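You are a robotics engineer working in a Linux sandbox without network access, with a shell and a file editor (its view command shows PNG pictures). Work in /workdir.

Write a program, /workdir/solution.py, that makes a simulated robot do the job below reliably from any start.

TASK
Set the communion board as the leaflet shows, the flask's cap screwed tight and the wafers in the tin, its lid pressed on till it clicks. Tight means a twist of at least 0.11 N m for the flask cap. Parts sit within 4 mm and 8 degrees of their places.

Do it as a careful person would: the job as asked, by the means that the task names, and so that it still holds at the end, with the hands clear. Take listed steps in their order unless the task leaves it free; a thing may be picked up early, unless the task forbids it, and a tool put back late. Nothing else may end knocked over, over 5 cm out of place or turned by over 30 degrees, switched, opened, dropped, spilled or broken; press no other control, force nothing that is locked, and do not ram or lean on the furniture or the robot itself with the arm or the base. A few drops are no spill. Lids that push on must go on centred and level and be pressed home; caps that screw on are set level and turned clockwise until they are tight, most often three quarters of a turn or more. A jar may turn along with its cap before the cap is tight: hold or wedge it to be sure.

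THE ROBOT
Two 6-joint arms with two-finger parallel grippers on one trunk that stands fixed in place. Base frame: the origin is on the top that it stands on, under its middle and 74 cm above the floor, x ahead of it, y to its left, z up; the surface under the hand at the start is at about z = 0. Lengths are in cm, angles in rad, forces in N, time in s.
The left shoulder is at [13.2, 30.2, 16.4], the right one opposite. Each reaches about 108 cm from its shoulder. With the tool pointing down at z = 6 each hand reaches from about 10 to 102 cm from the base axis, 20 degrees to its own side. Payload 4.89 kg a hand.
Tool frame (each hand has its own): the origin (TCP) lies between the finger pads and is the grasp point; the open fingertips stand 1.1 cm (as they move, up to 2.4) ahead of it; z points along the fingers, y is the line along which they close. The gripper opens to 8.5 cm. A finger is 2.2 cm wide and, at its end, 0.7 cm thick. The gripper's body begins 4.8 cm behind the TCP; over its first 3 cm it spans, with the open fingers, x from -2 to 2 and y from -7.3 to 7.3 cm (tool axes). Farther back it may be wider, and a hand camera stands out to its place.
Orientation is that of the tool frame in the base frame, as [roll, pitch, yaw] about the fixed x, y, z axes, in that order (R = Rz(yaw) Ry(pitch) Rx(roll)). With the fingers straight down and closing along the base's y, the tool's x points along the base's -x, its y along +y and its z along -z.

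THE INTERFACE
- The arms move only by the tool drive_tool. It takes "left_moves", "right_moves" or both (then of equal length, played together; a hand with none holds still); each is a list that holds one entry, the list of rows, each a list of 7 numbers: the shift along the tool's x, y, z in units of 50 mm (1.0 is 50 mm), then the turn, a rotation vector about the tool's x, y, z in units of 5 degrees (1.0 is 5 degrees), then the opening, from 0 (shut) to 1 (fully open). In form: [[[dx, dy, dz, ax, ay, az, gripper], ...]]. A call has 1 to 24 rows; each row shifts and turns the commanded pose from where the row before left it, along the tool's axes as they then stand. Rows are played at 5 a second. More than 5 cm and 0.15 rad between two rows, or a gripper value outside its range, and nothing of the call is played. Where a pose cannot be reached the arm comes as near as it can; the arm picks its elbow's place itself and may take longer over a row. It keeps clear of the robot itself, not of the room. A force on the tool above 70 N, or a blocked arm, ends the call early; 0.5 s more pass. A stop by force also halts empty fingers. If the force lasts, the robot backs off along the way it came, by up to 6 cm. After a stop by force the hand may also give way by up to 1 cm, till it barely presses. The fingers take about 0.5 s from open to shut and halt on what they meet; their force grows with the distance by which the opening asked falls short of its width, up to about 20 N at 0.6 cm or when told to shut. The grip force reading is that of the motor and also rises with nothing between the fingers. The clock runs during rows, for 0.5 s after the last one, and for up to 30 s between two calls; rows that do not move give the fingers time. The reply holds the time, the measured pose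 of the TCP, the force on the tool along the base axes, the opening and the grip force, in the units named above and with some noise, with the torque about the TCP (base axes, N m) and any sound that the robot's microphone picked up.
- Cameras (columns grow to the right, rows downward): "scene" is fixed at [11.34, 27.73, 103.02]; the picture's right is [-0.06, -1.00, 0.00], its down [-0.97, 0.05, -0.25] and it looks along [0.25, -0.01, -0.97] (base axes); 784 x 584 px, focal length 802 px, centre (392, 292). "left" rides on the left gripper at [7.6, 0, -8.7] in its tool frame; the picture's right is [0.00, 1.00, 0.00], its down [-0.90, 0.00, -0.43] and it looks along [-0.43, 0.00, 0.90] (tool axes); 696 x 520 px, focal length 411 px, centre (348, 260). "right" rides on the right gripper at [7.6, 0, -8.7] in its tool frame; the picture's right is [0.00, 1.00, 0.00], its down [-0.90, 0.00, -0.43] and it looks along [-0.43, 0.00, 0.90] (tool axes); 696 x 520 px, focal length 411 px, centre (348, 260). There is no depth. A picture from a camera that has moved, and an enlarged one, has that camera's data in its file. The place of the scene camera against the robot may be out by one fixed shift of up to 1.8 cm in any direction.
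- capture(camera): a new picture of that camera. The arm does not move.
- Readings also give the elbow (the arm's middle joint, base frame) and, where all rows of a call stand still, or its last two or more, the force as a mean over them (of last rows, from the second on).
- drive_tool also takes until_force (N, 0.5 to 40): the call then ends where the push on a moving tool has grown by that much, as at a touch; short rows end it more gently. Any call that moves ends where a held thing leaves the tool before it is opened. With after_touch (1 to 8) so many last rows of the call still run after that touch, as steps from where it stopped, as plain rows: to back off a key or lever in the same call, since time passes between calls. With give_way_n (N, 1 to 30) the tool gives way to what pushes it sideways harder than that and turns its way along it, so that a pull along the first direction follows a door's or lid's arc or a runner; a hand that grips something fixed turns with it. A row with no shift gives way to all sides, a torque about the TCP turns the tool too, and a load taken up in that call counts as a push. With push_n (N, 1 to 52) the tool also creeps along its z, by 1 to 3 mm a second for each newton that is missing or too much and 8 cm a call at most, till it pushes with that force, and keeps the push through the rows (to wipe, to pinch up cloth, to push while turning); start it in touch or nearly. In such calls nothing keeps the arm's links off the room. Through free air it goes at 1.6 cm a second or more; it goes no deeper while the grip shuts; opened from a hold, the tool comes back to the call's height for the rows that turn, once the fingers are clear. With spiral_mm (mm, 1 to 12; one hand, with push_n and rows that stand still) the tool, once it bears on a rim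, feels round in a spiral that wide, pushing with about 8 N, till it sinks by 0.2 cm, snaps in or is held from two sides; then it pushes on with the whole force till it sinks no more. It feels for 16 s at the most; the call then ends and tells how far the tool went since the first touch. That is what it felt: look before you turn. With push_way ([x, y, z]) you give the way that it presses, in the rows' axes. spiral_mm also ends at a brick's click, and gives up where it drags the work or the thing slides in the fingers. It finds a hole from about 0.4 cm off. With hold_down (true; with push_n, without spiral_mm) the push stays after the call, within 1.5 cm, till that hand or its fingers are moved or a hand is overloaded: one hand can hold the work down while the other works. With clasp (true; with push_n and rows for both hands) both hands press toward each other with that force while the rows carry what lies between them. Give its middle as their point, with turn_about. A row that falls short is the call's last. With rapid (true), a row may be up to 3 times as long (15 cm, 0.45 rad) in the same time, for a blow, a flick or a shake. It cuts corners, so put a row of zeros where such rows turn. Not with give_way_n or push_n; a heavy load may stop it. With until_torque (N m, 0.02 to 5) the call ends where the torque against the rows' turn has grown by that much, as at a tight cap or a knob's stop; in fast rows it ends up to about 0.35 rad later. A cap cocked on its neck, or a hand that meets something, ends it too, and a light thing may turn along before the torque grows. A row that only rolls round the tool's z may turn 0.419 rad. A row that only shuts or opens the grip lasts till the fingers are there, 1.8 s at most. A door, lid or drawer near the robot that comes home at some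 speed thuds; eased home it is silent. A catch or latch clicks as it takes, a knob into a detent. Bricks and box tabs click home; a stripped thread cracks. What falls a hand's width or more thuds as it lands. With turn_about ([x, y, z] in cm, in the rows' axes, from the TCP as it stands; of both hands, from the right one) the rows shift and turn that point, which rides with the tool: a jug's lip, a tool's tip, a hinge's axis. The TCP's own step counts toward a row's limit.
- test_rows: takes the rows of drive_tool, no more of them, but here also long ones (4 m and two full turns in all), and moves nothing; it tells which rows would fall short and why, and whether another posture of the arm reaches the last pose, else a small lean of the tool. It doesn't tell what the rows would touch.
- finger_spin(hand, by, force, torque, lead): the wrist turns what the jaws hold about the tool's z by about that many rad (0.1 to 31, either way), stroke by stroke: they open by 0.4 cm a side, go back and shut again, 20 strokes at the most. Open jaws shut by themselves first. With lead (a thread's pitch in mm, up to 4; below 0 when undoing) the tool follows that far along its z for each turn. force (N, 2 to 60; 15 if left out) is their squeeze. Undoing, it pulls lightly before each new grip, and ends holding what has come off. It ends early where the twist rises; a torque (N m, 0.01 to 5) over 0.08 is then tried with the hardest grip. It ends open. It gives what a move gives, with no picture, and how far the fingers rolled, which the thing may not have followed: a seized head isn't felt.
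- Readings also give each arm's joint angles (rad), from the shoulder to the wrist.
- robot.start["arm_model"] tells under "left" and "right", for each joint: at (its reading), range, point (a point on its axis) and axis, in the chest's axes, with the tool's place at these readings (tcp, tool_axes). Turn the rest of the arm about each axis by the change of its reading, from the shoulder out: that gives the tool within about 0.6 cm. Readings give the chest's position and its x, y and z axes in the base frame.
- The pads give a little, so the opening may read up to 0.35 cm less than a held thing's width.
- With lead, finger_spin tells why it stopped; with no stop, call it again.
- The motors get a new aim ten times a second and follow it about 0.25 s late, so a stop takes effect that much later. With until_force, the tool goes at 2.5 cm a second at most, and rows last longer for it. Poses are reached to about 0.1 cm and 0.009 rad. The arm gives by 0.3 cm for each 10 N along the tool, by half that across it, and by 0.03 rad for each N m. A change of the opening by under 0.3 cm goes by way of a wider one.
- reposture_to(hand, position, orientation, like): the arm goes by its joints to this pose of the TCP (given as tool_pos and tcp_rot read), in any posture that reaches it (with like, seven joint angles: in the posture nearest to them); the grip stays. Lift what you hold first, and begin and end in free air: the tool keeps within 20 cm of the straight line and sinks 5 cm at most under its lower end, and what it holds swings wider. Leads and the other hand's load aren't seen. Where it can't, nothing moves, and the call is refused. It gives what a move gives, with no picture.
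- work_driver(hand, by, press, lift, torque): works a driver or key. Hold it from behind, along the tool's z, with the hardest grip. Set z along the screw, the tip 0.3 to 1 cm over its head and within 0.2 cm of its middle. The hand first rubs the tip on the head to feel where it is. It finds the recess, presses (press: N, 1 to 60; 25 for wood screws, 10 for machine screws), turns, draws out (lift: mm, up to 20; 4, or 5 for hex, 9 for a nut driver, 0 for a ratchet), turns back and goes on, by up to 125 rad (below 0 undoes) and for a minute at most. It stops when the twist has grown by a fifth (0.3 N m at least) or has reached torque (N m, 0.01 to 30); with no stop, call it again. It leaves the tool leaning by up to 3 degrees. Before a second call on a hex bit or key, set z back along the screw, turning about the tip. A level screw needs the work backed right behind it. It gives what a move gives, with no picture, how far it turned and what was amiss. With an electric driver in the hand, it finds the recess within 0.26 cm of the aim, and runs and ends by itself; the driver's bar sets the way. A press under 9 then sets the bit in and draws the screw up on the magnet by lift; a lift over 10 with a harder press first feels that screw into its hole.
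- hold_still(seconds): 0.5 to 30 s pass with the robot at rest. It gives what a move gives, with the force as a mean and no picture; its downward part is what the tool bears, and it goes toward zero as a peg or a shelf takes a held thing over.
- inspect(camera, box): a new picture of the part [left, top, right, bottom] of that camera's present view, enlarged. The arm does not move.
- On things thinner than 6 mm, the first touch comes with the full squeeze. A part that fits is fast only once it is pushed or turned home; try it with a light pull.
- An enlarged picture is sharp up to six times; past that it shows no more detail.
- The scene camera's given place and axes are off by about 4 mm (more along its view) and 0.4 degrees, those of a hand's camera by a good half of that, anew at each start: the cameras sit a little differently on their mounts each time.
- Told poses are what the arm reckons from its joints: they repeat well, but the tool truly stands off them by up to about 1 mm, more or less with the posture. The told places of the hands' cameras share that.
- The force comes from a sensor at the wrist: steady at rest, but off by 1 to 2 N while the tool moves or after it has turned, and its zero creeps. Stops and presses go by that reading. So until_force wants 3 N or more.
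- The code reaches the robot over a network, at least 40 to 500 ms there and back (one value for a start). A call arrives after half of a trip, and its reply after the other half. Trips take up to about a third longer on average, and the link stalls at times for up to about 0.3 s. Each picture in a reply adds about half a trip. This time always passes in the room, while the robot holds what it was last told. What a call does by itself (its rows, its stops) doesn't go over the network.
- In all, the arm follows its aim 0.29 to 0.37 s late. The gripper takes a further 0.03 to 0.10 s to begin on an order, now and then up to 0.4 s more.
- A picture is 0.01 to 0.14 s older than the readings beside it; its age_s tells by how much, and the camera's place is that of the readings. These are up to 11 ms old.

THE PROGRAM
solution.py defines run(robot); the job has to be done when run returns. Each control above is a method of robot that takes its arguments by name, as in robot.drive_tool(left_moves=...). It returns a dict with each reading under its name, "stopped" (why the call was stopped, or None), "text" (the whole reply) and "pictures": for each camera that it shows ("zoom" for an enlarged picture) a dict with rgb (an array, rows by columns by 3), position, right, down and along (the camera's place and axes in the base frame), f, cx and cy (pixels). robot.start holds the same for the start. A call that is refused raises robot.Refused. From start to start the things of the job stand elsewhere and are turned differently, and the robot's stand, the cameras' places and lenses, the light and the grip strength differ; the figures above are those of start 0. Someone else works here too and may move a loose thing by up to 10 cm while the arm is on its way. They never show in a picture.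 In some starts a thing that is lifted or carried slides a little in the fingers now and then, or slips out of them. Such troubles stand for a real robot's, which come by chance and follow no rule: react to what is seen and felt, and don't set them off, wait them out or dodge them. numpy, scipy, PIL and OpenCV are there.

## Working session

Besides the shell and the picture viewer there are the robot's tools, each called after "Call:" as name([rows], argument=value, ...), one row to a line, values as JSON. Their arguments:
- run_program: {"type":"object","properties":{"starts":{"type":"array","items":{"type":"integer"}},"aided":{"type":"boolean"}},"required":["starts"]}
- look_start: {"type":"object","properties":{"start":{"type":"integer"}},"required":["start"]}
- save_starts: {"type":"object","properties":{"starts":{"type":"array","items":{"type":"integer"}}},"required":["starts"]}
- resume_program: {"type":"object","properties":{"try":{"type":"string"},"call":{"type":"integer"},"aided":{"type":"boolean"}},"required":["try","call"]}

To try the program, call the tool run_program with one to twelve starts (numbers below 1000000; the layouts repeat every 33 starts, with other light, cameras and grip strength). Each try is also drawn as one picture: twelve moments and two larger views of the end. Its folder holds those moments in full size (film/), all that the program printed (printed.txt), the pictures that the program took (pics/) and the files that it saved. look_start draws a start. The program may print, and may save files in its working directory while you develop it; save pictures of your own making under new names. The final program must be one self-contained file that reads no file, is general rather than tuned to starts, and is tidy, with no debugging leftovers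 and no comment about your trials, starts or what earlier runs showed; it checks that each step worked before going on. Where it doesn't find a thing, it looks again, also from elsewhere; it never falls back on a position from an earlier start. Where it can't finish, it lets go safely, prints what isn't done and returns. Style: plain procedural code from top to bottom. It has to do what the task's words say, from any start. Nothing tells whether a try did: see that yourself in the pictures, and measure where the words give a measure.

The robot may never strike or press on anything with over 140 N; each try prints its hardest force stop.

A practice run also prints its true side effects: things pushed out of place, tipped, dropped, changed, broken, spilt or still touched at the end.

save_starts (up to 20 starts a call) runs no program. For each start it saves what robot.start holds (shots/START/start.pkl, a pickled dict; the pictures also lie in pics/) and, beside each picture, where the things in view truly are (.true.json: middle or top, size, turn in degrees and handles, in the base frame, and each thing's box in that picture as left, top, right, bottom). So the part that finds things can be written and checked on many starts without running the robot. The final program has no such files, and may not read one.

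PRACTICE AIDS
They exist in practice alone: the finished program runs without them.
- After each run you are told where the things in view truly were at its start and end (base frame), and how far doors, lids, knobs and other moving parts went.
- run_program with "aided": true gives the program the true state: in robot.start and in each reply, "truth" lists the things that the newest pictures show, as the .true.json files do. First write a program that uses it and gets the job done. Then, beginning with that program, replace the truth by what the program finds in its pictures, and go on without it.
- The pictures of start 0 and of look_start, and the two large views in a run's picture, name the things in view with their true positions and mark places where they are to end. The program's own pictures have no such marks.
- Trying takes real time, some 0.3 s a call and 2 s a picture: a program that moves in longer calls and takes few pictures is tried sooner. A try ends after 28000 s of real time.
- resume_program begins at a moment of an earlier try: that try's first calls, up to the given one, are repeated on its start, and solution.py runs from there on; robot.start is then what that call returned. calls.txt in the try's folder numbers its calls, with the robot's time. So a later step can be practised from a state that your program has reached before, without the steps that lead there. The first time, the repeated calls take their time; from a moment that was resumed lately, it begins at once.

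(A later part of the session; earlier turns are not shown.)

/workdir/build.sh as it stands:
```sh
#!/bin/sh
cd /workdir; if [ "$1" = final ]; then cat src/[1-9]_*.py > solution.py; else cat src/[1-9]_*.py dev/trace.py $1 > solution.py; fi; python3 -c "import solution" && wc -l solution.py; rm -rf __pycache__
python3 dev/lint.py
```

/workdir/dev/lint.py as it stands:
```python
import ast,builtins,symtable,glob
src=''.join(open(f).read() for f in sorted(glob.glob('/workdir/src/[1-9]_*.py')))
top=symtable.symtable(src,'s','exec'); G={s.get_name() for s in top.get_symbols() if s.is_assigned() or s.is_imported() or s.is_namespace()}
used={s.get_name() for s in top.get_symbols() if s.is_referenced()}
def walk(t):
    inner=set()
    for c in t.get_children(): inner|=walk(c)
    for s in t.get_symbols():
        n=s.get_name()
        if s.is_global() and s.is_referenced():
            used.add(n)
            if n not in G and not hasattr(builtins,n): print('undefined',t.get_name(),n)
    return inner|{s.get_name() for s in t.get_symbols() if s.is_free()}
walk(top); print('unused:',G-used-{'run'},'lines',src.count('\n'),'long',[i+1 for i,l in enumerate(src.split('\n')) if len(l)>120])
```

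```bash
cd /workdir && ./build.sh && wc -l src/*.py solution.py && ls
```

```text
1891 solution.py
unused: set() lines 1831 long []
   116 src/1_head.py
   236 src/2_arm.py
   113 src/3_shapes.py
   283 src/4_see.py
   338 src/5_plan.py
   261 src/6_stock.py
   484 src/7_job.py
  1891 solution.py
  3722 total
build.sh
dev
pics
runs
shots
solution.py
src
start0
tmp
```

```bash
cd /workdir && cat src/1_head.py src/2_arm.py
```

```text
"""Set the communion board in the leaflet's order: flask, cap, tin, wafers, lid, cross, plate, cups.

Lengths are in cm and angles in rad.  A pose is [x, y, z, yaw, tilt]: the frame is turned by yaw
about the vertical and then leans by tilt about its own y axis, so that y stays level.  A part's
frame sits under its foot with z along its axis.  A hand's frame sits at the TCP with z pointing
back up the fingers and y along the line on which they close.  All that is known about the work
cell is kept in one dict, `cell`.
"""
from contextlib import suppress
from functools import lru_cache
from itertools import product

import cv2
import numpy as np
from scipy import ndimage
from scipy.spatial.transform import Rotation

# ---------------------------------------------------------------- the robot

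SIDE = {"left": 1, "right": -1}
OTHER = {"left": "right", "right": "left"}
UP = np.array([0.0, 0.0, 1.0])
TOOL_TO_HAND = np.diag([-1.0, 1.0, -1.0])
UPPER_ARM, FOREARM, WRIST_OFFSET, WRIST_LINK, TOOL_LENGTH = 42.5, 39.2, 13.4, 10.0, 24.2
WIDE_OPEN = 8.5
ROLL_LIMIT, HEADING_LIMIT = 2.95, 2.94
# The headings at which an idle arm may wait, each with what it costs in room for the other.
PARKS = {"left": [(2.88, 0.0), (2.3, 0.8), (0.2, 2.5)], "right": [(0.0, 0.0)]}
SELF_MARGIN, CRUISE, EASY_REACH = 3.0, 16, 80
WORK_AREA = (np.array([-10.0, -22.0]), np.array([72.0, 80.0]))
CLUTTER_TOP = 28
# The trunk as capsules: one end, other end, radius.
TRUNK = [((0, 0, 0), (0, 0, 12), 3.5), ((-8, 0, 16), (3, 0, 16), 1.5), ((0, 0, 17), (-16, 0, 70), 1.5),
         ((-18, 0, 72), (-10, 0, 76), 8.0)]

# Hand poses from which the camera looks the table over; then further ones, with the hand and the other arm's heading.
OVERVIEW = [(49, -7, 32, 1.57, 0), (30, -9, 32, 1.57, 0), (16, 8, 32, 1.57, 0), (28, 20, 32, 1.57, 0),
            (30, 33, 31, 2.0, -0.15), (40, 30, 31, 3.14, 0), (48, 26, 31, 1.57, -0.15)]
LOOKOUTS = [("right", (28, 26, 31, 1.9, 0), 2.88), ("right", (30, 35, 31, 2.3, -0.15), 2.88),
            ("right", (34, 42, 28, 2.6, -0.2), 2.88), ("right", (16, 18, 31, 1.57, 0), 2.88),
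            ("right", (34, 30, 24, 2.0, -0.3), 0.2), ("right", (30, 38, 24, 2.3, -0.3), 0.2),
            ("left", (36, 52, 32, 0, 0), 0), ("left", (54, 50, 32, 0, 0), 0), ("left", (36, 46, 32, -2.2, 0), 0),
            ("left", (38, 34, 32, -2.6, 0), 0), ("left", (30, 58, 32, -1.6, 0), 0),
            ("right", (22, 14, 31, 3.14, 0), 2.88), ("right", (36, -8, 32, -1.57, 0), 2.88)]

# ---------------------------------------------------------------- the kit

BOARD_TOP, RECESS_FLOOR, CHAMFER = 2.4, 0.8, 0.12
# Round recesses in the board's frame: u, v, radius at the top.  The cross has a square one: u, v, half sizes.
CUP_PLACES = [(-8.4, -4.2), (-2.8, -4.2), (2.8, -4.2), (8.4, -4.2)]
ROUND_RECESSES = [(-9.2, 3.0, 1.97), (1.6, 3.0, 1.77), (8.8, 3.0, 2.47)] + [(u, v, 1.52) for u, v in CUP_PLACES]
SQUARE_RECESS = (-4.2, 3.0, 1.36, 1.05)

# match: the score at which a thing counts as seen.
# cones: bottom, top, radius at each.  boxes: bottom, top, half sizes.  rings: lines on the surface, radius and height.
KIT = {
    "board": {"colour": "wood", "match": 0.5, "boxes": [(0, BOARD_TOP, 12.5, 6.75)]},
    "flask": {"colour": "red", "match": 0.3, "lying match": 0.33,
              "cones": [(0, 5.1, 1.78, 1.78), (5.1, 6.6, 1.78, 0.95), (6.6, 7.8, 0.95, 0.95)], "rings": [(0.6, 7.8)]},
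    "cap": {"colour": "gold", "match": 0.58, "cones": [(0, 1.6, 1.35, 1.29)]},
    "tin": {"colour": "silver", "match": 0.45,
            "cones": [(0, 2.05, 2.27, 2.27), (2.05, 2.45, 2.55, 2.55), (2.45, 3.0, 2.3, 2.3)], "rings": [(2.0, 3.0)]},
    "wafers": {"colour": "cream", "match": 0.4, "cones": [(0, 3.3, 1.7, 1.7)]},
    "lid": {"colour": "gold", "match": 0.5, "cones": [(0, 1.8, 2.62, 2.54)]},
    "plate": {"colour": "silver", "match": 0.52,
              "cones": [(0, 2.4, 1.6, 1.6), (2.4, 3.3, 2.9, 2.9)], "rings": [(2.7, 3.3)]},
    "cross": {"colour": "gold", "match": 0.4,
              "boxes": [(0, 2.0, 1.2, 0.9), (7.2, 8.2, 2.2, 0.3), (2.0, 10.5, 0.5, 0.3)]},
    # The cross with its frame a quarter turn round, which can tilt till it lies on its face.
    "flat cross": {"colour": "gold", "match": 0.4,
                   "boxes": [(0, 2.0, 0.9, 1.2), (7.2, 8.2, 0.3, 2.2), (2.0, 10.5, 0.3, 0.5)]},
    "cup": {"colour": "silver", "match": 0.4, "cones": [(0, 3.8, 1.2, 1.6)], "rings": [(1.5, 3.8)]},
    "upturned tin": {"colour": "silver", "match": 0.5,
                     "cones": [(0, 0.55, 2.3, 2.3), (0.55, 0.95, 2.55, 2.55), (0.95, 3.0, 2.27, 2.27)]},
    "upturned plate": {"colour": "silver", "match": 0.5, "cones": [(0, 0.9, 2.9, 2.9), (0.9, 3.3, 1.6, 1.6)]},
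    "upturned cup": {"colour": "silver", "match": 0.5, "cones": [(0, 3.8, 1.6, 1.2)]},
}
UPTURNED = [kind for kind in KIT if kind.startswith("upturned")]
# How each part is gripped: its width there, the height of the contact, and how far behind the fingertips that may lie.
GRIP = {"flask": (3.55, 4.2, 1.8), "cap": (2.69, 1.4, 1.1), "tin": (5.11, 2.3, 1.2), "wafers": (3.4, 3.1, 1.3),
        "lid": (5.23, 1.6, 1.3), "plate": (5.8, 3.1, 1.3), "cross": (0.6, 7.7, 1.9), "flat cross": (4.4, 7.7, 1.9),
        "cup": (3.17, 3.75, 1.5),
        "upturned tin": (4.54, 2.5, 1.0), "upturned plate": (3.2, 2.7, 1.0), "upturned cup": (2.75, 2.9, 1.0)}
# The opening asked for a part that would crack under the full squeeze.
GENTLE_GAP = {"wafers": 3.1}
GRIP_ROOM, RELEASE_ROOM, LONGEST_FALL, HOVER = 1.6, 0.9, 0.5, 1.0
# A carried part is given room to slide down in the fingers by this share of its height.
SAG = 0.2
# How unlikely it is that a held part has moved along the pads, across them or down, or has swung: as it is gripped,
# after it has been carried, after it has bumped on a rim, and when it no longer looks as it did.
GRIPPED, CARRIED, BUMPED, UPSET = (0.05, 0.3, 5, 5), (0.2, 0.6, 0.09, 1.5), (0.1, 0.6, 1, 0.4), (0.15, 1, 0.05, 0.15)
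DETOUR, TRIES = 6.0, 7
# The leaflet's steps: the part, its place on the board, the height of its foot there and of the rim it goes past.
STEPS = [("flask", (-9.2, 3.0), RECESS_FLOOR, BOARD_TOP), ("cap", (-9.2, 3.0), 7.4, 8.6),
         ("tin", (8.8, 3.0), RECESS_FLOOR, BOARD_TOP), ("wafers", (8.8, 3.0), 1.25, 3.8), ("lid", (8.8, 3.0), 3.3, 3.8),
         ("plate", (1.6, 3.0), RECESS_FLOOR, BOARD_TOP), ("cross", (-4.2, 3.0), RECESS_FLOOR, BOARD_TOP),
         *[("cup", place, RECESS_FLOOR, BOARD_TOP) for place in CUP_PLACES]]
COVERS = ("cap", "lid")
THREAD_LENGTH, THREAD_PITCH, TIGHT = 0.6, 0.25, 0.18
# The tilt of each part when it has fallen over.
LYING = {"flask": 1.571, "cap": 1.571, "tin": 1.45, "wafers": 1.571, "lid": 1.571, "plate": 1.075, "cross": 1.433,
         "flat cross": 1.641, "cup": 1.466}

# Each colour is a stretch in (log red/green, log blue/green), taken against the table top's, and a width.
COLOURS = {
    "table": ((-0.06, 0.09), (0.035, -0.06), 0.04),
    "silver": ((-0.04, 0.27), (0.13, 0.0), 0.06),
    "cream": ((0.14, -0.04), (0.21, -0.17), 0.045),
    "wood": ((0.33, 0.02), (0.6, -0.32), 0.1),
    "red": ((0.28, 0.07), (1.3, 0.45), 0.13),
    "gold": ((0.12, -0.3), (0.5, -1.8), 0.15),
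}


class Setback(Exception):
    """A step did not work out; it may be tried again."""


# ---------------------------------------------------------------- geometry

def wrap(angle):
    return (angle + np.pi) % (2 * np.pi) - np.pi


def axes_of(pose):
    """The rotation matrix of a pose, or of each of many."""
    pose = np.asarray(pose, float)
    c, s, ct, st = np.cos(pose[..., 3]), np.sin(pose[..., 3]), np.cos(pose[..., 4]), np.sin(pose[..., 4])
    columns = [[c * ct, s * ct, -st], [-s, c, 0 * c], [c * st, s * st, ct]]
    return np.stack([np.stack(column, -1) for column in columns], -1)


def placed(pose, points):
    """Points of a frame in base coordinates, for one pose or for many."""
    pose = np.asarray(pose, float)
    return np.asarray(points, float) @ np.swapaxes(axes_of(pose), -1, -2) + pose[..., None, :3]


def raised(pose, by):
    return np.asarray(pose, float) + [0, 0, by, 0, 0]


def beads(start, end, radius, count):
    """A capsule as a row of balls [x, y, z, radius]."""
    centres = np.linspace(*np.broadcast_arrays(start, end), count, axis=-2)
    return np.concatenate([centres, np.full(centres.shape[:-1] + (1,), radius)], -1)


def ball_gap(one, two):
    """The least distance between two sets of balls."""
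    one, two = np.float32(one)[..., :, None, :], np.float32(two)[..., None, :, :]
    apart = np.sqrt(sum((one[..., axis] - two[..., axis]) ** 2 for axis in range(3)))
    return (apart - one[..., 3] - two[..., 3]).min(axis=(-1, -2))


# ---------------------------------------------------------------- model of the arms

def tip_ahead(gap):
    """How far the fingertips stand ahead of the TCP; they swing forward as they close."""
    return 2.45 - 5.715 * (1 - np.sqrt(1 - (gap / 11.43 - 0.087) ** 2))


def hand_balls(gap):
    """The gripper and its camera as balls in the hand's frame."""
    tip, half = -tip_ahead(gap), gap / 2
    links = [(0.75, half + 0.32, tip + along, 0.4) for along in (0.37, 1.3, 2.3, 3.3)]
    links += [(0.0, half + 0.32, tip + 0.37, 0.4), (0.5, half + 0.7, tip + 2.3, 0.7),
              (0.7, half + 1.3, tip + 4.0, 0.8), (0.7, half + 2.4, tip + 5.2, 0.8),
              (0.7, 4.0 + 0.3 * gap, 5.0 + 0.2 * gap, 0.9), (0.7, 5.5 + 0.1 * gap, 7.3 + 0.2 * gap, 0.9),
              (1.2, half + 1.0, tip + 4.9, 0.8), (1.2, half / 2 + 1.3, tip + 7.2, 0.8)]
    fingers = [(a * x, b * y, z, r) for x, y, z, r in links for a in (-1, 1) for b in (-1, 1)]
    body = [(0, -1.5, 6.8, 2.0), (0, 1.5, 6.8, 2.0), (0, 0, 10.8, 4.0), (0, 0, 14.0, 4.0),
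            (-8.0, 0, 9.7, 2.1), (-5.0, 0, 10.6, 1.4)]
    return np.array(fingers + body)


def carried(poses, balls):
    """Balls of a frame in base coordinates, for each pose."""
    centres = placed(poses, balls[:, :3])
    return np.concatenate([centres, np.broadcast_to(balls[:, 3:], centres.shape[:-1] + (1,))], -1)


def posture(cell, hand, poses):
    """Solve the arm, elbow up, for many poses: its main angles and its links as balls."""
    side, base = SIDE[hand], cell["base"][hand]
    axes = axes_of(poses)
    back = axes[:, :, 2]
    wrist = poses[:, :3] + TOOL_LENGTH * back
    span = np.hypot(*(wrist - base)[:, :2].T)
    heading = np.arctan2(wrist[:, 1] - base[1], wrist[:, 0] - base[0])
    heading = wrap(heading + side * np.arcsin(WRIST_OFFSET / np.maximum(span, WRIST_OFFSET)))
    ahead = np.stack([np.cos(heading), np.sin(heading), 0 * heading], -1)
    aside = side * np.cross(ahead, UP)
    link = side * np.cross(back, aside)
    bend = np.linalg.norm(link, axis=1)
    link /= np.maximum(bend, 1e-6)[:, None]
    knuckle = wrist - WRIST_LINK * link
    out, high = ((knuckle - base) * ahead).sum(1), knuckle[:, 2] - base[2]
    fold = np.arccos(np.clip((out ** 2 + high ** 2 - UPPER_ARM ** 2 - FOREARM ** 2) / (2 * UPPER_ARM * FOREARM), -1, 1))
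    lift = np.arctan2(out, high) - np.arctan2(FOREARM * np.sin(fold), UPPER_ARM + FOREARM * np.cos(fold))
    roll = np.arctan2((np.cross(link, axes[:, :, 0]) * back).sum(1), (link * axes[:, :, 0]).sum(1))
    elbow = base + UPPER_ARM * (np.sin(lift)[:, None] * ahead + np.cos(lift)[:, None] * UP)
    foot = base + 0 * ahead
    return {
        "ok": ((span > WRIST_OFFSET + 4) & (fold > 0.42) & (fold < 2.76) & (bend > 0.35)
               & (abs(roll) < ROLL_LIMIT) & (abs(heading) < HEADING_LIMIT)),
        "heading": heading, "roll": roll,
        "column": np.concatenate([beads(foot - 15 * UP, foot - 10.5 * UP, 7.2, 3),
                                  beads(foot - 7 * UP, foot + 2 * UP, 6.2, 4)], 1),
        "shoulder": beads(base + 3.8 * aside, base + 15.8 * aside, 6.0, 5),
        "upper": np.concatenate([beads(base + 13.8 * aside, elbow + 13.8 * aside, 5.0, 9),
                                 beads(elbow + 2.7 * aside, elbow + 14.7 * aside, 5.5, 3)], 1),
        "fore": beads(elbow + 0.7 * aside, knuckle - 12.7 * aside, 3.8, 9),
        "wrist": np.concatenate([beads(knuckle - 14.7 * aside, knuckle - 4 * aside, 4.0, 4),
                                 beads(knuckle - link, wrist + link, 4.0, 4),
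                                 beads(wrist + 2 * back, wrist - 7 * back, 4.0, 3)], 1),
    }


def links_of(arm, *names):
    return np.concatenate([arm[name] for name in names], 1)


def unwound(cell, hand, poses):
    """The same poses, each yaw taken on the turn that lies within the wrist's travel."""
    poses = np.array(poses, float, ndmin=2)
    arm = posture(cell, hand, poses)
    middle = arm["heading"] + arm["roll"]
    poses[:, 3] = middle + wrap(poses[:, 3] - middle)
    return poses


def self_clearance(cell, hand, poses, gap, other_pose):
    """For each pose, how far the arm keeps from the rest of the robot; negative if out of reach."""
    arm = posture(cell, hand, poses)
    gripper = carried(poses, hand_balls(gap) + [0, 0, 0, 0.4])
    other = posture(cell, OTHER[hand], other_pose[None])
    fixed = np.concatenate([links_of(other, "column", "shoulder", "upper", "fore", "wrist")[0],
                            carried(other_pose, np.array([[0, 0, 3, 6.0], [-2, 0, 10, 8.0]])),
                            *[beads(a, b, r, int(np.linalg.norm(np.subtract(a, b)) / 4) + 2) for a, b, r in TRUNK]])
    outer = np.concatenate([arm["wrist"], gripper], 1)
    room = np.minimum.reduce([ball_gap(outer, links_of(arm, "column", "shoulder", "upper")),
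                              ball_gap(gripper, arm["fore"]),
                              ball_gap(np.concatenate([outer, links_of(arm, "upper", "fore")], 1), fixed)])
    return np.where(arm["ok"], room, -9.0)


def park_pose(cell, hand, heading):
    """The hand held high above everything, the arm facing this way."""
    pose = [*cell["base"][hand][:2], 0, heading, 0]
    return np.array([*placed(pose, [[33, -SIDE[hand] * WRIST_OFFSET, 64]])[0], heading, 0])


# ---------------------------------------------------------------- driving the arms

def hand_frame(cell, hand):
    reading = cell["reading"]
    axes = Rotation.from_euler("xyz", reading[hand + "_tcp_rot"]).as_matrix() @ TOOL_TO_HAND
    return np.array(reading[hand + "_tool_pos"], float), axes


def hand_pose(cell, hand):
    position, axes = hand_frame(cell, hand)
    yaw, tilt = np.arctan2(-axes[0, 1], axes[1, 1]), np.arctan2(-axes[2, 0], axes[2, 2])
    joints = cell["reading"][hand + "_joint angles"]
    middle = SIDE[hand] * (joints[-1] - joints[0])
    return np.array([*position, middle + wrap(yaw - middle), tilt])


def heading_of(cell, hand):
    return -SIDE[hand] * cell["reading"][hand + "_joint angles"][0]


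def finger_gap(cell, hand):
    return cell["reading"][hand + "_finger_gap"]


def is_holding(cell, hand):
    """Whether something keeps the fingers from closing as far as they were told to."""
    return finger_gap(cell, hand) > max(cell["gap"][hand] + 0.13, 0.3)


def steps_to(start, goal, step=4.0, turn=0.135):
    """Evenly spaced poses from start (left out) to goal."""
    change = np.asarray(goal, float) - start
    count = int(np.ceil(max(np.linalg.norm(change[:3]) / step, np.linalg.norm(change[3:]) / turn, 1)))
    return list(np.linspace(start, goal, count + 1)[1:])


def rows_through(cell, hand, poses):
    """Rows that take the hand from where it is measured to be through these poses."""
    position, axes = hand_frame(cell, hand)
    axes, rows = axes @ TOOL_TO_HAND, []
    for pose in poses:
        goal = axes_of(pose) @ TOOL_TO_HAND
        shift, turn = axes.T @ (pose[:3] - position), Rotation.from_matrix(axes.T @ goal).as_rotvec(degrees=True)
        count = 1 if rows else int(np.linalg.norm(turn) / 8.5) + 1
        rows += [np.append(shift, turn) / 5 / count] * count
        position, axes = pose[:3], goal
    return rows


def moves_for(cell, hand, rows):
    opening = min(1.0, cell["gap"][hand] / WIDE_OPEN)
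    return {hand + "_moves": [[[float(value) for value in (*row, opening)] for row in rows]]}


def play(cell, hand, rows=(), rest=0, **options):
    """Play rows and then some that stand still.  Returns why the motion was stopped, or None."""
    rows = list(rows) + [[0] * 6] * rest
    for first in range(0, len(rows), 24):
        try:
            reply = cell["robot"].drive_tool(**moves_for(cell, hand, rows[first:first + 24]), **options)
        except cell["robot"].Refused as refusal:
            raise Setback(f"a move was refused ({refusal})") from None
        cell["reading"] = reply
        cell["heard"] += str(reply.get("heard") or "")
        if reply["stopped"]:
            return reply["stopped"]
        if "out of reach" in reply["text"]:
            raise Setback(f"the {hand} arm fell short of a pose")
    return None


def move(cell, hand, goal, step=4.0, rest=1, **options):
    """Go straight to a pose."""
    return play(cell, hand, rows_through(cell, hand, steps_to(hand_pose(cell, hand), goal, step)), rest, **options)


def move_exactly(cell, hand, goal):
    """Go straight to a pose nearby and take out what the joints' slack leaves over."""
    for _ in range(3):
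        position, axes = hand_frame(cell, hand)
        if np.linalg.norm(position - goal[:3]) < 0.035 and np.abs(axes - axes_of(goal)).max() < 0.004:
            return
        if move(cell, hand, goal, step=2.0, until_force=25):
            raise Setback("a short move was stopped")


def set_gap(cell, hand, gap):
    cell["gap"][hand] = min(gap, WIDE_OPEN)
    play(cell, hand, rest=3)


def robot_agrees(cell, hand, poses):
    """Ask the robot whether it can go through these poses."""
    picks = np.unique(np.linspace(len(poses) - 1, 0, 22).round().astype(int))
    rows = rows_through(cell, hand, [poses[index] for index in picks])
    try:
        return "fall short" not in cell["robot"].test_rows(**moves_for(cell, hand, rows))["text"]
    except cell["robot"].Refused:
        return False
```

```bash
cd /workdir && cat src/3_shapes.py src/4_see.py
```

```text
# ---------------------------------------------------------------- shapes of the kit

def blocks_of(kind):
    return KIT[kind].get("cones") or KIT[kind]["boxes"]


def name_of(kind):
    return kind.split()[-1]


def is_round(kind):
    return "cones" in KIT[kind]


def height_of(kind):
    return max(block[1] for block in blocks_of(kind))


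def radius_of(kind):
    return max(max(block[2:]) for block in blocks_of(kind))


def middle_of(kind, pose):
    return placed(pose, [[0, 0, height_of(kind) / 2]])[..., 0, :]


def distance_to(kind, pose, points):
    """How far points lie outside a thing, taken as solid; negative inside."""
    x, y, z = np.moveaxis((points - pose[:3]) @ axes_of(pose), -1, 0)
    nearest = np.inf
    for bottom, top, one, two in blocks_of(kind):
        beyond = [np.maximum(bottom - z, z - top)]
        if is_round(kind):
            beyond.append(np.hypot(x, y) - np.interp(z, [bottom, top], [one, two]))
        else:
            beyond += [abs(x) - one, abs(y) - two]
        outside = np.sqrt(sum(np.maximum(part, 0) ** 2 for part in beyond))
        nearest = np.minimum(nearest, outside + np.minimum(np.max(beyond, 0), 0))
    return nearest


def edge_rows(points, along, one, two, sharp=1.0):
    """Edge samples as rows: point, direction, the normals of the faces that meet there, and whether it is a crease."""
    rows = np.concatenate(np.broadcast_arrays(points, along, one, two), -1).reshape(-1, 12)
    return np.column_stack([rows, np.full(len(rows), sharp)])


def spokes(count=36, turn=0.0):
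    angles = (np.arange(count) + turn) * 2 * np.pi / count
    return np.stack([np.cos(angles), np.sin(angles), 0 * angles], -1)


def box_edges(middle, half):
    rows = []
    for a, b, c in (np.roll(np.eye(3), turn, 0) for turn in range(3)):
        run = np.linspace(-1, 1, int(np.clip(half @ a * 6, 2, 40)) + 2)[1:-1, None] * a
        rows += [edge_rows(middle + (run + p * b + q * c) * half, a, p * b, q * c) for p in (-1, 1) for q in (-1, 1)]
    return np.concatenate(rows)


@lru_cache(None)
def edges_of(kind):
    """Every line of a thing that can show in a picture."""
    out, around, rows = spokes(), spokes(turn=9), []
    for bottom, top, one, two in blocks_of(kind):
        if not is_round(kind):
            rows.append(box_edges((bottom + top) / 2 * UP, np.array([one, two, (top - bottom) / 2])))
            continue
        low, high, slope = one * out + bottom * UP, two * out + top * UP, (one - two) / (top - bottom) * UP
        side = np.linspace(low, high, int((top - bottom) / 0.35) + 2)[1:-1]
        rows += [edge_rows(low, around, out + slope, -UP), edge_rows(high, around, out + slope, UP),
                 edge_rows(side, high - low, spokes(turn=-0.5) + slope, spokes(turn=0.5) + slope, 0.0)]
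    rows += [edge_rows(radius * out + z * UP, around, UP, UP) for radius, z in KIT[kind].get("rings", [])]
    if kind == "board":
        for down in (0, CHAMFER):
            rows += [edge_rows((radius - down) * out + [u, v, BOARD_TOP - down], around, UP, UP)
                     for u, v, radius in ROUND_RECESSES]
            u, v, along, across = SQUARE_RECESS
            square = box_edges([u, v, BOARD_TOP - down], np.array([along - down, across - down, 0]))
            rows.append(square[square[:, 8] + square[:, 11] > 0])
    return np.concatenate(rows)


@lru_cache(None)
def core_of(kind):
    """Points spread through a thing."""
    radius = radius_of(kind)
    points = np.random.default_rng(0).uniform([-radius, -radius, 0], [radius, radius, height_of(kind)], (4000, 3))
    return points[distance_to(kind, np.zeros(5), points) < -0.15][:48]


def resting(kind, x, y, support=0.0, yaw=0.0, tilt=0.0):
    """The pose of a part that rests on a level surface with its middle over this point."""
    pose = np.array([0, 0, 0, yaw, tilt], float)
    pose[:3] = *([x, y] - middle_of(kind, pose)[:2]), support - placed(pose, edges_of(kind)[:, :3])[:, 2].min()
    return pose


def top_of(kind, pose):
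    return placed(pose, edges_of(kind)[:, :3])[:, 2].max()


def part_at(hand_poses, hold):
    """Where a held part is, given its pose in the hand's frame."""
    return np.concatenate([placed(hand_poses, hold[None, :3])[..., 0, :], hand_poses[..., 3:] + hold[3:]], -1)


def hand_for(part_poses, hold):
    """Where the hand must be for its part to be at these poses."""
    poses = part_poses - hold * [0, 0, 0, 1, 1]
    return poses + part_poses - part_at(poses, hold)


# ---------------------------------------------------------------- pictures

def robot_balls(cell):
    """The whole robot as it now stands."""
    balls = [beads(a, b, r + 1.5, 16) for a, b, r in TRUNK]
    for hand in SIDE:
        pose = hand_pose(cell, hand)
        balls += [links_of(posture(cell, hand, pose[None]), "column", "shoulder", "upper", "fore", "wrist")[0],
                  carried(pose, hand_balls(finger_gap(cell, hand)))]
    return np.concatenate(balls)


def free_range(cell, view, shape):
    """For each pixel, how far the camera sees before the robot is in the way."""
    rows, columns = np.mgrid[1.5:shape[0]:4, 1.5:shape[1]:4]
    rays = np.dstack([columns - view["centre"][0], rows - view["centre"][1], np.full(rows.shape, view["f"])])
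    rays = np.float32(rays @ view["axes"].T / np.linalg.norm(rays, axis=-1, keepdims=True))
    reach = np.full(rows.shape, 999, np.float32)
    for *centre, radius in robot_balls(cell):
        offset = np.float32(centre - view["position"])
        away = np.linalg.norm(offset)
        if away > radius + 3:
            hit = rays @ offset > np.sqrt(away ** 2 - radius ** 2)
            reach[hit] = np.minimum(reach[hit], away)
    reach = cv2.morphologyEx(reach, cv2.MORPH_OPEN, cv2.getStructuringElement(cv2.MORPH_ELLIPSE, (11, 11)))
    return cv2.resize(reach, shape[::-1], interpolation=cv2.INTER_NEAREST)


def table_tint(cell, camera, tints):
    """The colour in which this camera shows the table top: the greenest of the common ones in its pictures so far."""
    counts, ticks, _ = np.histogram2d(*tints[::9].T, np.arange(-0.45, 0.25, 0.005))
    counts = cell["tints"][camera] = cell["tints"].get(camera, 0) + ndimage.gaussian_filter(counts, 3)
    red, blue = np.meshgrid(ticks[:-1] + 0.0025, ticks[:-1] + 0.0025, indexing="ij")
    best = np.argmax(counts * (counts > 0.1 * counts.max()) * np.exp(-12 * red - 8 * blue))
    return np.float32([red.flat[best], blue.flat[best]]) + 0.003


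def has_colour(tint, name):
    (start, end), width = np.float32(COLOURS[name][:2]), COLOURS[name][2]
    share = np.clip((tint - start) @ (end - start) / ((end - start) ** 2).sum(), 0, 1)
    return np.hypot(*np.moveaxis(tint - start - share[..., None] * (end - start), -1, 0)) < width


def colour_masks(cell, view, rgb):
    """Which pixels show each colour.  The light's own colour varies, and is judged by the table top round about."""
    soft = np.log(cv2.GaussianBlur(rgb, (0, 0), 1.2) + 8)
    tint, bright = soft[..., ::2] - soft[..., 1:2], soft.max(-1) > np.log(36)
    tint -= table_tint(cell, view["camera"], tint[bright & (view["range"] > 900)])
    table = np.float32(has_colour(tint, "table") & bright & (view["range"] > 900))
    tint -= cv2.blur(tint * table[..., None], (121, 121)) / (cv2.blur(table, (121, 121))[..., None] + 0.03)
    masks = {name: np.uint8(has_colour(tint, name) & bright) for name in COLOURS}
    washed_out = soft[..., 1] > np.log(223)
    masks["cream"] |= washed_out & (tint[..., 1] > -0.3)
    masks["gold"] |= washed_out & (tint[..., 1] < -0.25)
    return masks


def view_of(cell, camera, picture):
    """Work a picture up into what the finders use: colour masks, edges and the camera's place."""
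    turn, _, back = np.linalg.svd(np.array([picture["right"], picture["down"], picture["along"]], float).T)
    view = {"camera": camera, "told": (np.array(picture["position"], float), turn @ back), "f": picture["f"],
            "centre": np.array([picture["cx"], picture["cy"]]) - 0.5}
    view = remounted(view, cell["mount"].get(camera, np.zeros(6)))
    rgb = np.asarray(picture["rgb"], np.float32)
    view["range"] = free_range(cell, view, rgb.shape[:2])
    view.update(colour_masks(cell, view, rgb))
    shade = np.log(cv2.GaussianBlur(rgb, (0, 0), 0.7) + 20)
    view["shade"] = np.dstack([shade.mean(-1), shade[..., 0] - shade[..., 1], 0.7 * (shade[..., 2] - shade[..., 1])])
    gx, gy = (cv2.Sobel(view["shade"], -1, *order, scale=1 / 8) for order in ((1, 0), (0, 1)))
    xx, yy, xy = (cv2.GaussianBlur((a * b).sum(-1), (0, 0), 1.2) for a, b in ((gx, gx), (gy, gy), (gx, gy)))
    view["grain"] = np.dstack([xx - yy, 2 * xy]) / (xx + yy + 0.03 ** 2)[..., None]
    return view


def remounted(view, fix):
    """The same view with the camera shifted and turned a little on its mount."""
    position, axes = view["told"]
    return dict(view, position=position + axes @ fix[:3], axes=axes @ Rotation.from_rotvec(fix[3:]).as_matrix())


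def project(view, points):
    seen = (points - view["position"]) @ view["axes"]
    return view["f"] * seen[..., :2] / np.maximum(seen[..., 2:], 0.5) + view["centre"]


def sample(image, pixels):
    """Values of an image at a table of pixels; zero outside it."""
    return cv2.remap(image, np.float32(np.clip(pixels, -9, 9999)), None, cv2.INTER_LINEAR)


def in_sight(view, points):
    """Which of a table of points lie in the picture and are not hidden by the robot."""
    return sample(view["range"], project(view, points)) > np.linalg.norm(points - view["position"], axis=-1)


# ---------------------------------------------------------------- matching shapes to pictures

def clear_of(view, points, things):
    """Which points are not hidden by these things."""
    sight = view["position"] - points
    rays = points + np.geomspace(0.3, 11, 14)[:, None, None] * sight / np.linalg.norm(sight, axis=1, keepdims=True)
    clear = np.ones(len(points), bool)
    for thing in things:
        clear &= distance_to(thing["kind"], thing["pose"], rays).min(0) > -0.04
    return clear


def outline(view, kind, pose, others=()):
    """The lines of a thing that show in a view: points in its own frame, and their normals in the picture."""
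    rows = edges_of(kind)
    sight = (view["position"] - pose[:3]) @ axes_of(pose) - rows[:, :3]
    one, two = (sight * rows[:, 6:9]).sum(1) > 0, (sight * rows[:, 9:12]).sum(1) > 0
    rows = rows[np.where(rows[:, 12] > 0, one | two, one ^ two)]
    rows = rows[clear_of(view, placed(pose, rows[:, :3]), [*others, {"kind": kind, "pose": pose}])]
    points = placed(pose, rows[:, :3])
    along = project(view, placed(pose, rows[:, :3] + 0.01 * rows[:, 3:6])) - project(view, points)
    return rows[:, :3], along[:, ::-1] * [1, -1] / (np.linalg.norm(along, axis=1, keepdims=True) + 1e-9)


def edge_agreement(view, points, normals):
    """For a table of points on an outline, from 1 where the picture has an edge along it to -1 where across it."""
    grain = sample(view["grain"], project(view, points))
    return grain[..., 0] * (normals[:, 0] ** 2 - normals[:, 1] ** 2) + grain[..., 1] * 2 * normals.prod(1)


def likeness(views, kind, pose, shifts=np.zeros((1, 3)), others=()):
    """How well edges and colour agree with a thing at this pose plus each shift, and how well it is in sight.

    Less of a silver part need show its colour, since its sides mirror the table.
    """
    total, weight = np.zeros(len(shifts)), np.zeros(len(shifts))
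    enough = 0.35 if KIT[kind]["colour"] == "silver" else 0.6
    core = placed(pose, core_of(kind)) + shifts[:, None]
    for view in views:
        if not in_sight(view, core[::7]).any():
            continue
        points, normals = outline(view, kind, pose, others)
        if len(points) < 8:
            continue
        points = placed(pose, points) + shifts[:, None]
        shown = in_sight(view, points)
        core_shown = in_sight(view, core) & clear_of(view, placed(pose, core_of(kind)), others)
        edges = (edge_agreement(view, points, normals) * shown).sum(1) / (shown.sum(1) + 1)
        colour = (sample(view[KIT[kind]["colour"]], project(view, core)) * core_shown).sum(1) / (core_shown.sum(1) + 1)
        sharpness = min(1.5, view["f"] / np.linalg.norm(pose[:3] - view["position"]) / 10)
        worth = shown.mean(1) * core_shown.mean(1) * sharpness ** 2
        total += worth * edges * np.minimum(colour / enough, 1)
        weight += worth
    return total / (weight + 0.05), weight


def nearest_edges(view, kind, pose, reach, others):
    """Pair a thing's outline with the edges found within reach (pixels) across it."""
    points, normals = outline(view, kind, pose, others)
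    if len(points) == 0:
        return points, normals, normals, np.zeros(0)
    pixels, shown = project(view, placed(pose, points)), in_sight(view, placed(pose, points)[None])[0]
    steps = np.arange(-reach - 1, reach + 1.1, 0.5)
    across = pixels[:, None] + steps[:, None] * normals[:, None]
    shown &= sample(view["range"], across).min(1) > 0
    profile = sum(sample(view["shade"], across + aside * normals[:, None, ::-1] * [1, -1]) for aside in (-1.5, 0, 1.5))
    slope = np.linalg.norm(profile[:, 2:] - profile[:, :-2], axis=-1) / 3
    before, here, after, steps = slope[:, :-2], slope[:, 1:-1], slope[:, 2:], steps[2:-2]
    merit = ((here > before) & (here >= after)) * here ** 2 / (here ** 2 + 0.04 ** 2) * np.exp(-(steps / reach) ** 2)
    best = np.arange(len(points)), merit.argmax(1)
    offset = (steps + 0.25 * (after - before) / np.maximum(2 * here - before - after, 1e-6))[best]
    keep = shown & (merit[best] > 0.05)
    return points[keep], normals[keep], (pixels + offset[:, None] * normals)[keep], merit[best][keep]


def fit(layout, start, spread, reaches=(6, 4, 2.5, 1.5, 1.5), others=()):
    """Adjust values, each expected within its spread, till outlines lie on the edges in the pictures.

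    layout(values) lists (view, kind, pose).
    """
    start, spread = np.array(start, float), np.array(spread, float)
    values = start.copy()
    for reach in reaches:
        pairs = [nearest_edges(view, kind, pose, reach, others) for view, kind, pose in layout(values)]
        merit = np.concatenate([pair[3] for pair in pairs])
        misses = [np.concatenate([((project(view, placed(pose, points)) - found) * normals).sum(1)
                                  for (view, _, pose), (points, normals, found, _) in zip(layout(trial), pairs)])
                  for trial in [values, *(values + 0.01 * np.diag(spread))]]
        slopes, step = (np.array(misses[1:]) - misses[0]) / 0.01, np.zeros(len(values))
        for _ in range(4):
            weighted = slopes * merit / (1 + ((misses[0] + step @ slopes) / (0.4 * reach)) ** 2) / 4
            step = -np.linalg.solve(weighted @ slopes.T + np.eye(len(values)),
                                    weighted @ misses[0] + (values - start) / spread)
        values = values + step * spread
    return values


def fit_pose(views, kind, pose, spread=(1, 1, 0.001, 0.2, 0.001), **options):
    """Refine a thing's pose; by default it only slides and turns on what it stands on."""
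    return fit(lambda values: [(view, kind, values) for view in views], pose, spread, **options)


# ---------------------------------------------------------------- finding things

def ground_grid(low, high, step, z):
    x, y = np.meshgrid(np.arange(low[0], high[0], step), np.arange(low[1], high[1], step), indexing="ij")
    return np.dstack([x, y, np.full(x.shape, z)])


def nearby(reach):
    """Level shifts on a fine grid."""
    return ground_grid((-reach, -reach), (reach + 0.01, reach + 0.01), max(reach, 1) / 14, 0).reshape(-1, 3)


def share_of(views, colour, points):
    """For a table of points, in what share of the views that see them they show this colour."""
    shown = [in_sight(view, points) for view in views]
    hits = sum(sample(view[colour], project(view, points)) * seen for view, seen in zip(views, shown))
    return hits / np.maximum(sum(shown), 1)


def find_board(views, others=()):
    """The board's pose and how well it matches."""
    grid = ground_grid(*WORK_AREA, 0.5, BOARD_TOP)
    evidence = np.float32(share_of(views, "wood", grid) - share_of(views, "table", grid))
    patch, guesses = ground_grid((-15, -15), (15.1, 15.1), 0.5, 1.2), []
    for yaw in np.arange(0, np.pi, np.pi / 60):
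        stencil = np.clip(0.5 - 2 * distance_to("board", np.array([0, 0, 0, yaw, 0]), patch), 0, 1)
        cover = cv2.filter2D(evidence, -1, np.float32(stencil), borderType=cv2.BORDER_CONSTANT)
        guesses.append((cover.max(), *grid.reshape(-1, 3)[cover.argmax(), :2], yaw))
    _, x, y, yaw = max(guesses)
    poses = [fit_pose(views, "board", [x, y, 0, yaw + turn, 0], reaches=(12, 8, 5, 3, 2), others=others)
             for turn in (0, np.pi)]
    scores = [likeness(views, "board", pose, others=others)[0][0] for pose in poses]
    return poses[np.argmax(scores)], max(scores)


def has_hole(views, kind, pose):
    """Whether a dark spot shows in the middle of a thing's top, as on a nut that is otherwise much like the cap."""
    disc = [pose[0], pose[1], top_of(kind, pose)] + np.linspace(0.1, 0.8, 8)[:, None, None] * spokes(12)
    shades = [sample(view["shade"], project(view, disc))[..., 0] for view in views if in_sight(view, disc).all()]
    return np.median([np.median(shade[5:]) - shade[:4].min() for shade in shades] or [0]) > 0.28


def standing_out(views, kind, pose):
    """A factor on a part's score: high if table or board show all round it, low if it is a piece of something else.

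    It is also low if the table shows where a lying part's axis should be, as when it is taken end for end.
    """
    bare = []
    for view in views:
        hull = cv2.convexHull(np.int32(np.clip(project(view, placed(pose, edges_of(kind)[:, :3])) + 0.5, -999, 9999)))
        away = cv2.distanceTransform(cv2.fillConvexPoly(np.ones_like(view["table"]), hull, 0), cv2.DIST_L2, 3)
        away *= np.linalg.norm(pose[:3] - view["position"]) / view["f"]
        bare.extend((view["table"] | view["wood"])[(away > 0.3) & (away < 0.9) & (view["range"] > 900)])
    factor = 0.5 + 0.65 * np.mean(bare or [0])
    if abs(pose[4]) < 0.1 or KIT[kind]["colour"] == "silver":
        return factor
    axis = placed(pose, np.outer(np.linspace(0.05, 0.95, 10) * height_of(kind), UP))
    return factor * (1 - 0.5 * share_of(views, "table", axis[None]).max())


def candidates(views, kind, ground, tilt=0.0, count=8):
    """The likeliest poses of a part that rests at this tilt over one of these points: (score, weight, pose)."""
    upright_round = is_round(kind) and abs(np.sin(tilt)) < 0.01
    yaws = [0.0] if upright_round else np.arange(0, np.pi if tilt == 0 else 2 * np.pi, np.pi / 12)
    probe = 0.9 * height_of(kind) if upright_round else middle_of(kind, resting(kind, 0, 0, tilt=tilt))[2]
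    spots = np.concatenate([part[share_of(views, KIT[kind]["colour"], part[None] + probe * UP)[0] > 0.4]
                            for part in np.array_split(ground, len(ground) // 30000 + 1)])
    tiles, guesses = (spots // [6, 6, 1]) @ [1, 100, 10000], []
    for tile in np.unique(tiles):
        group = spots[tiles == tile]
        for yaw in yaws:
            pose = resting(kind, *group.mean(0), yaw, tilt)
            scores = likeness(views, kind, pose, group - group.mean(0))[0]
            guesses += [(scores[index], group[index], pose + [*(group[index] - group.mean(0)), 0, 0])
                        for index in np.argsort(-scores)[:12] if scores[index] > 0.15]
    taken, found = [], []
    for _, spot, pose in sorted(guesses, key=lambda guess: -guess[0]):
        if len(taken) < count and all(np.linalg.norm(spot - other) > 2 for other in taken):
            taken.append(spot)
            near = [view for view in views if in_sight(view, spot[None, None] + probe * UP)[0, 0]] or views
            pose = fit_pose(near, kind, pose, reaches=(4, 2.5, 1.5))
            score, weight = likeness(views, kind, pose)
            found.append((score[0] * standing_out(near, kind, pose), weight[0], pose))
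    return sorted(found, key=lambda entry: -entry[0])
```

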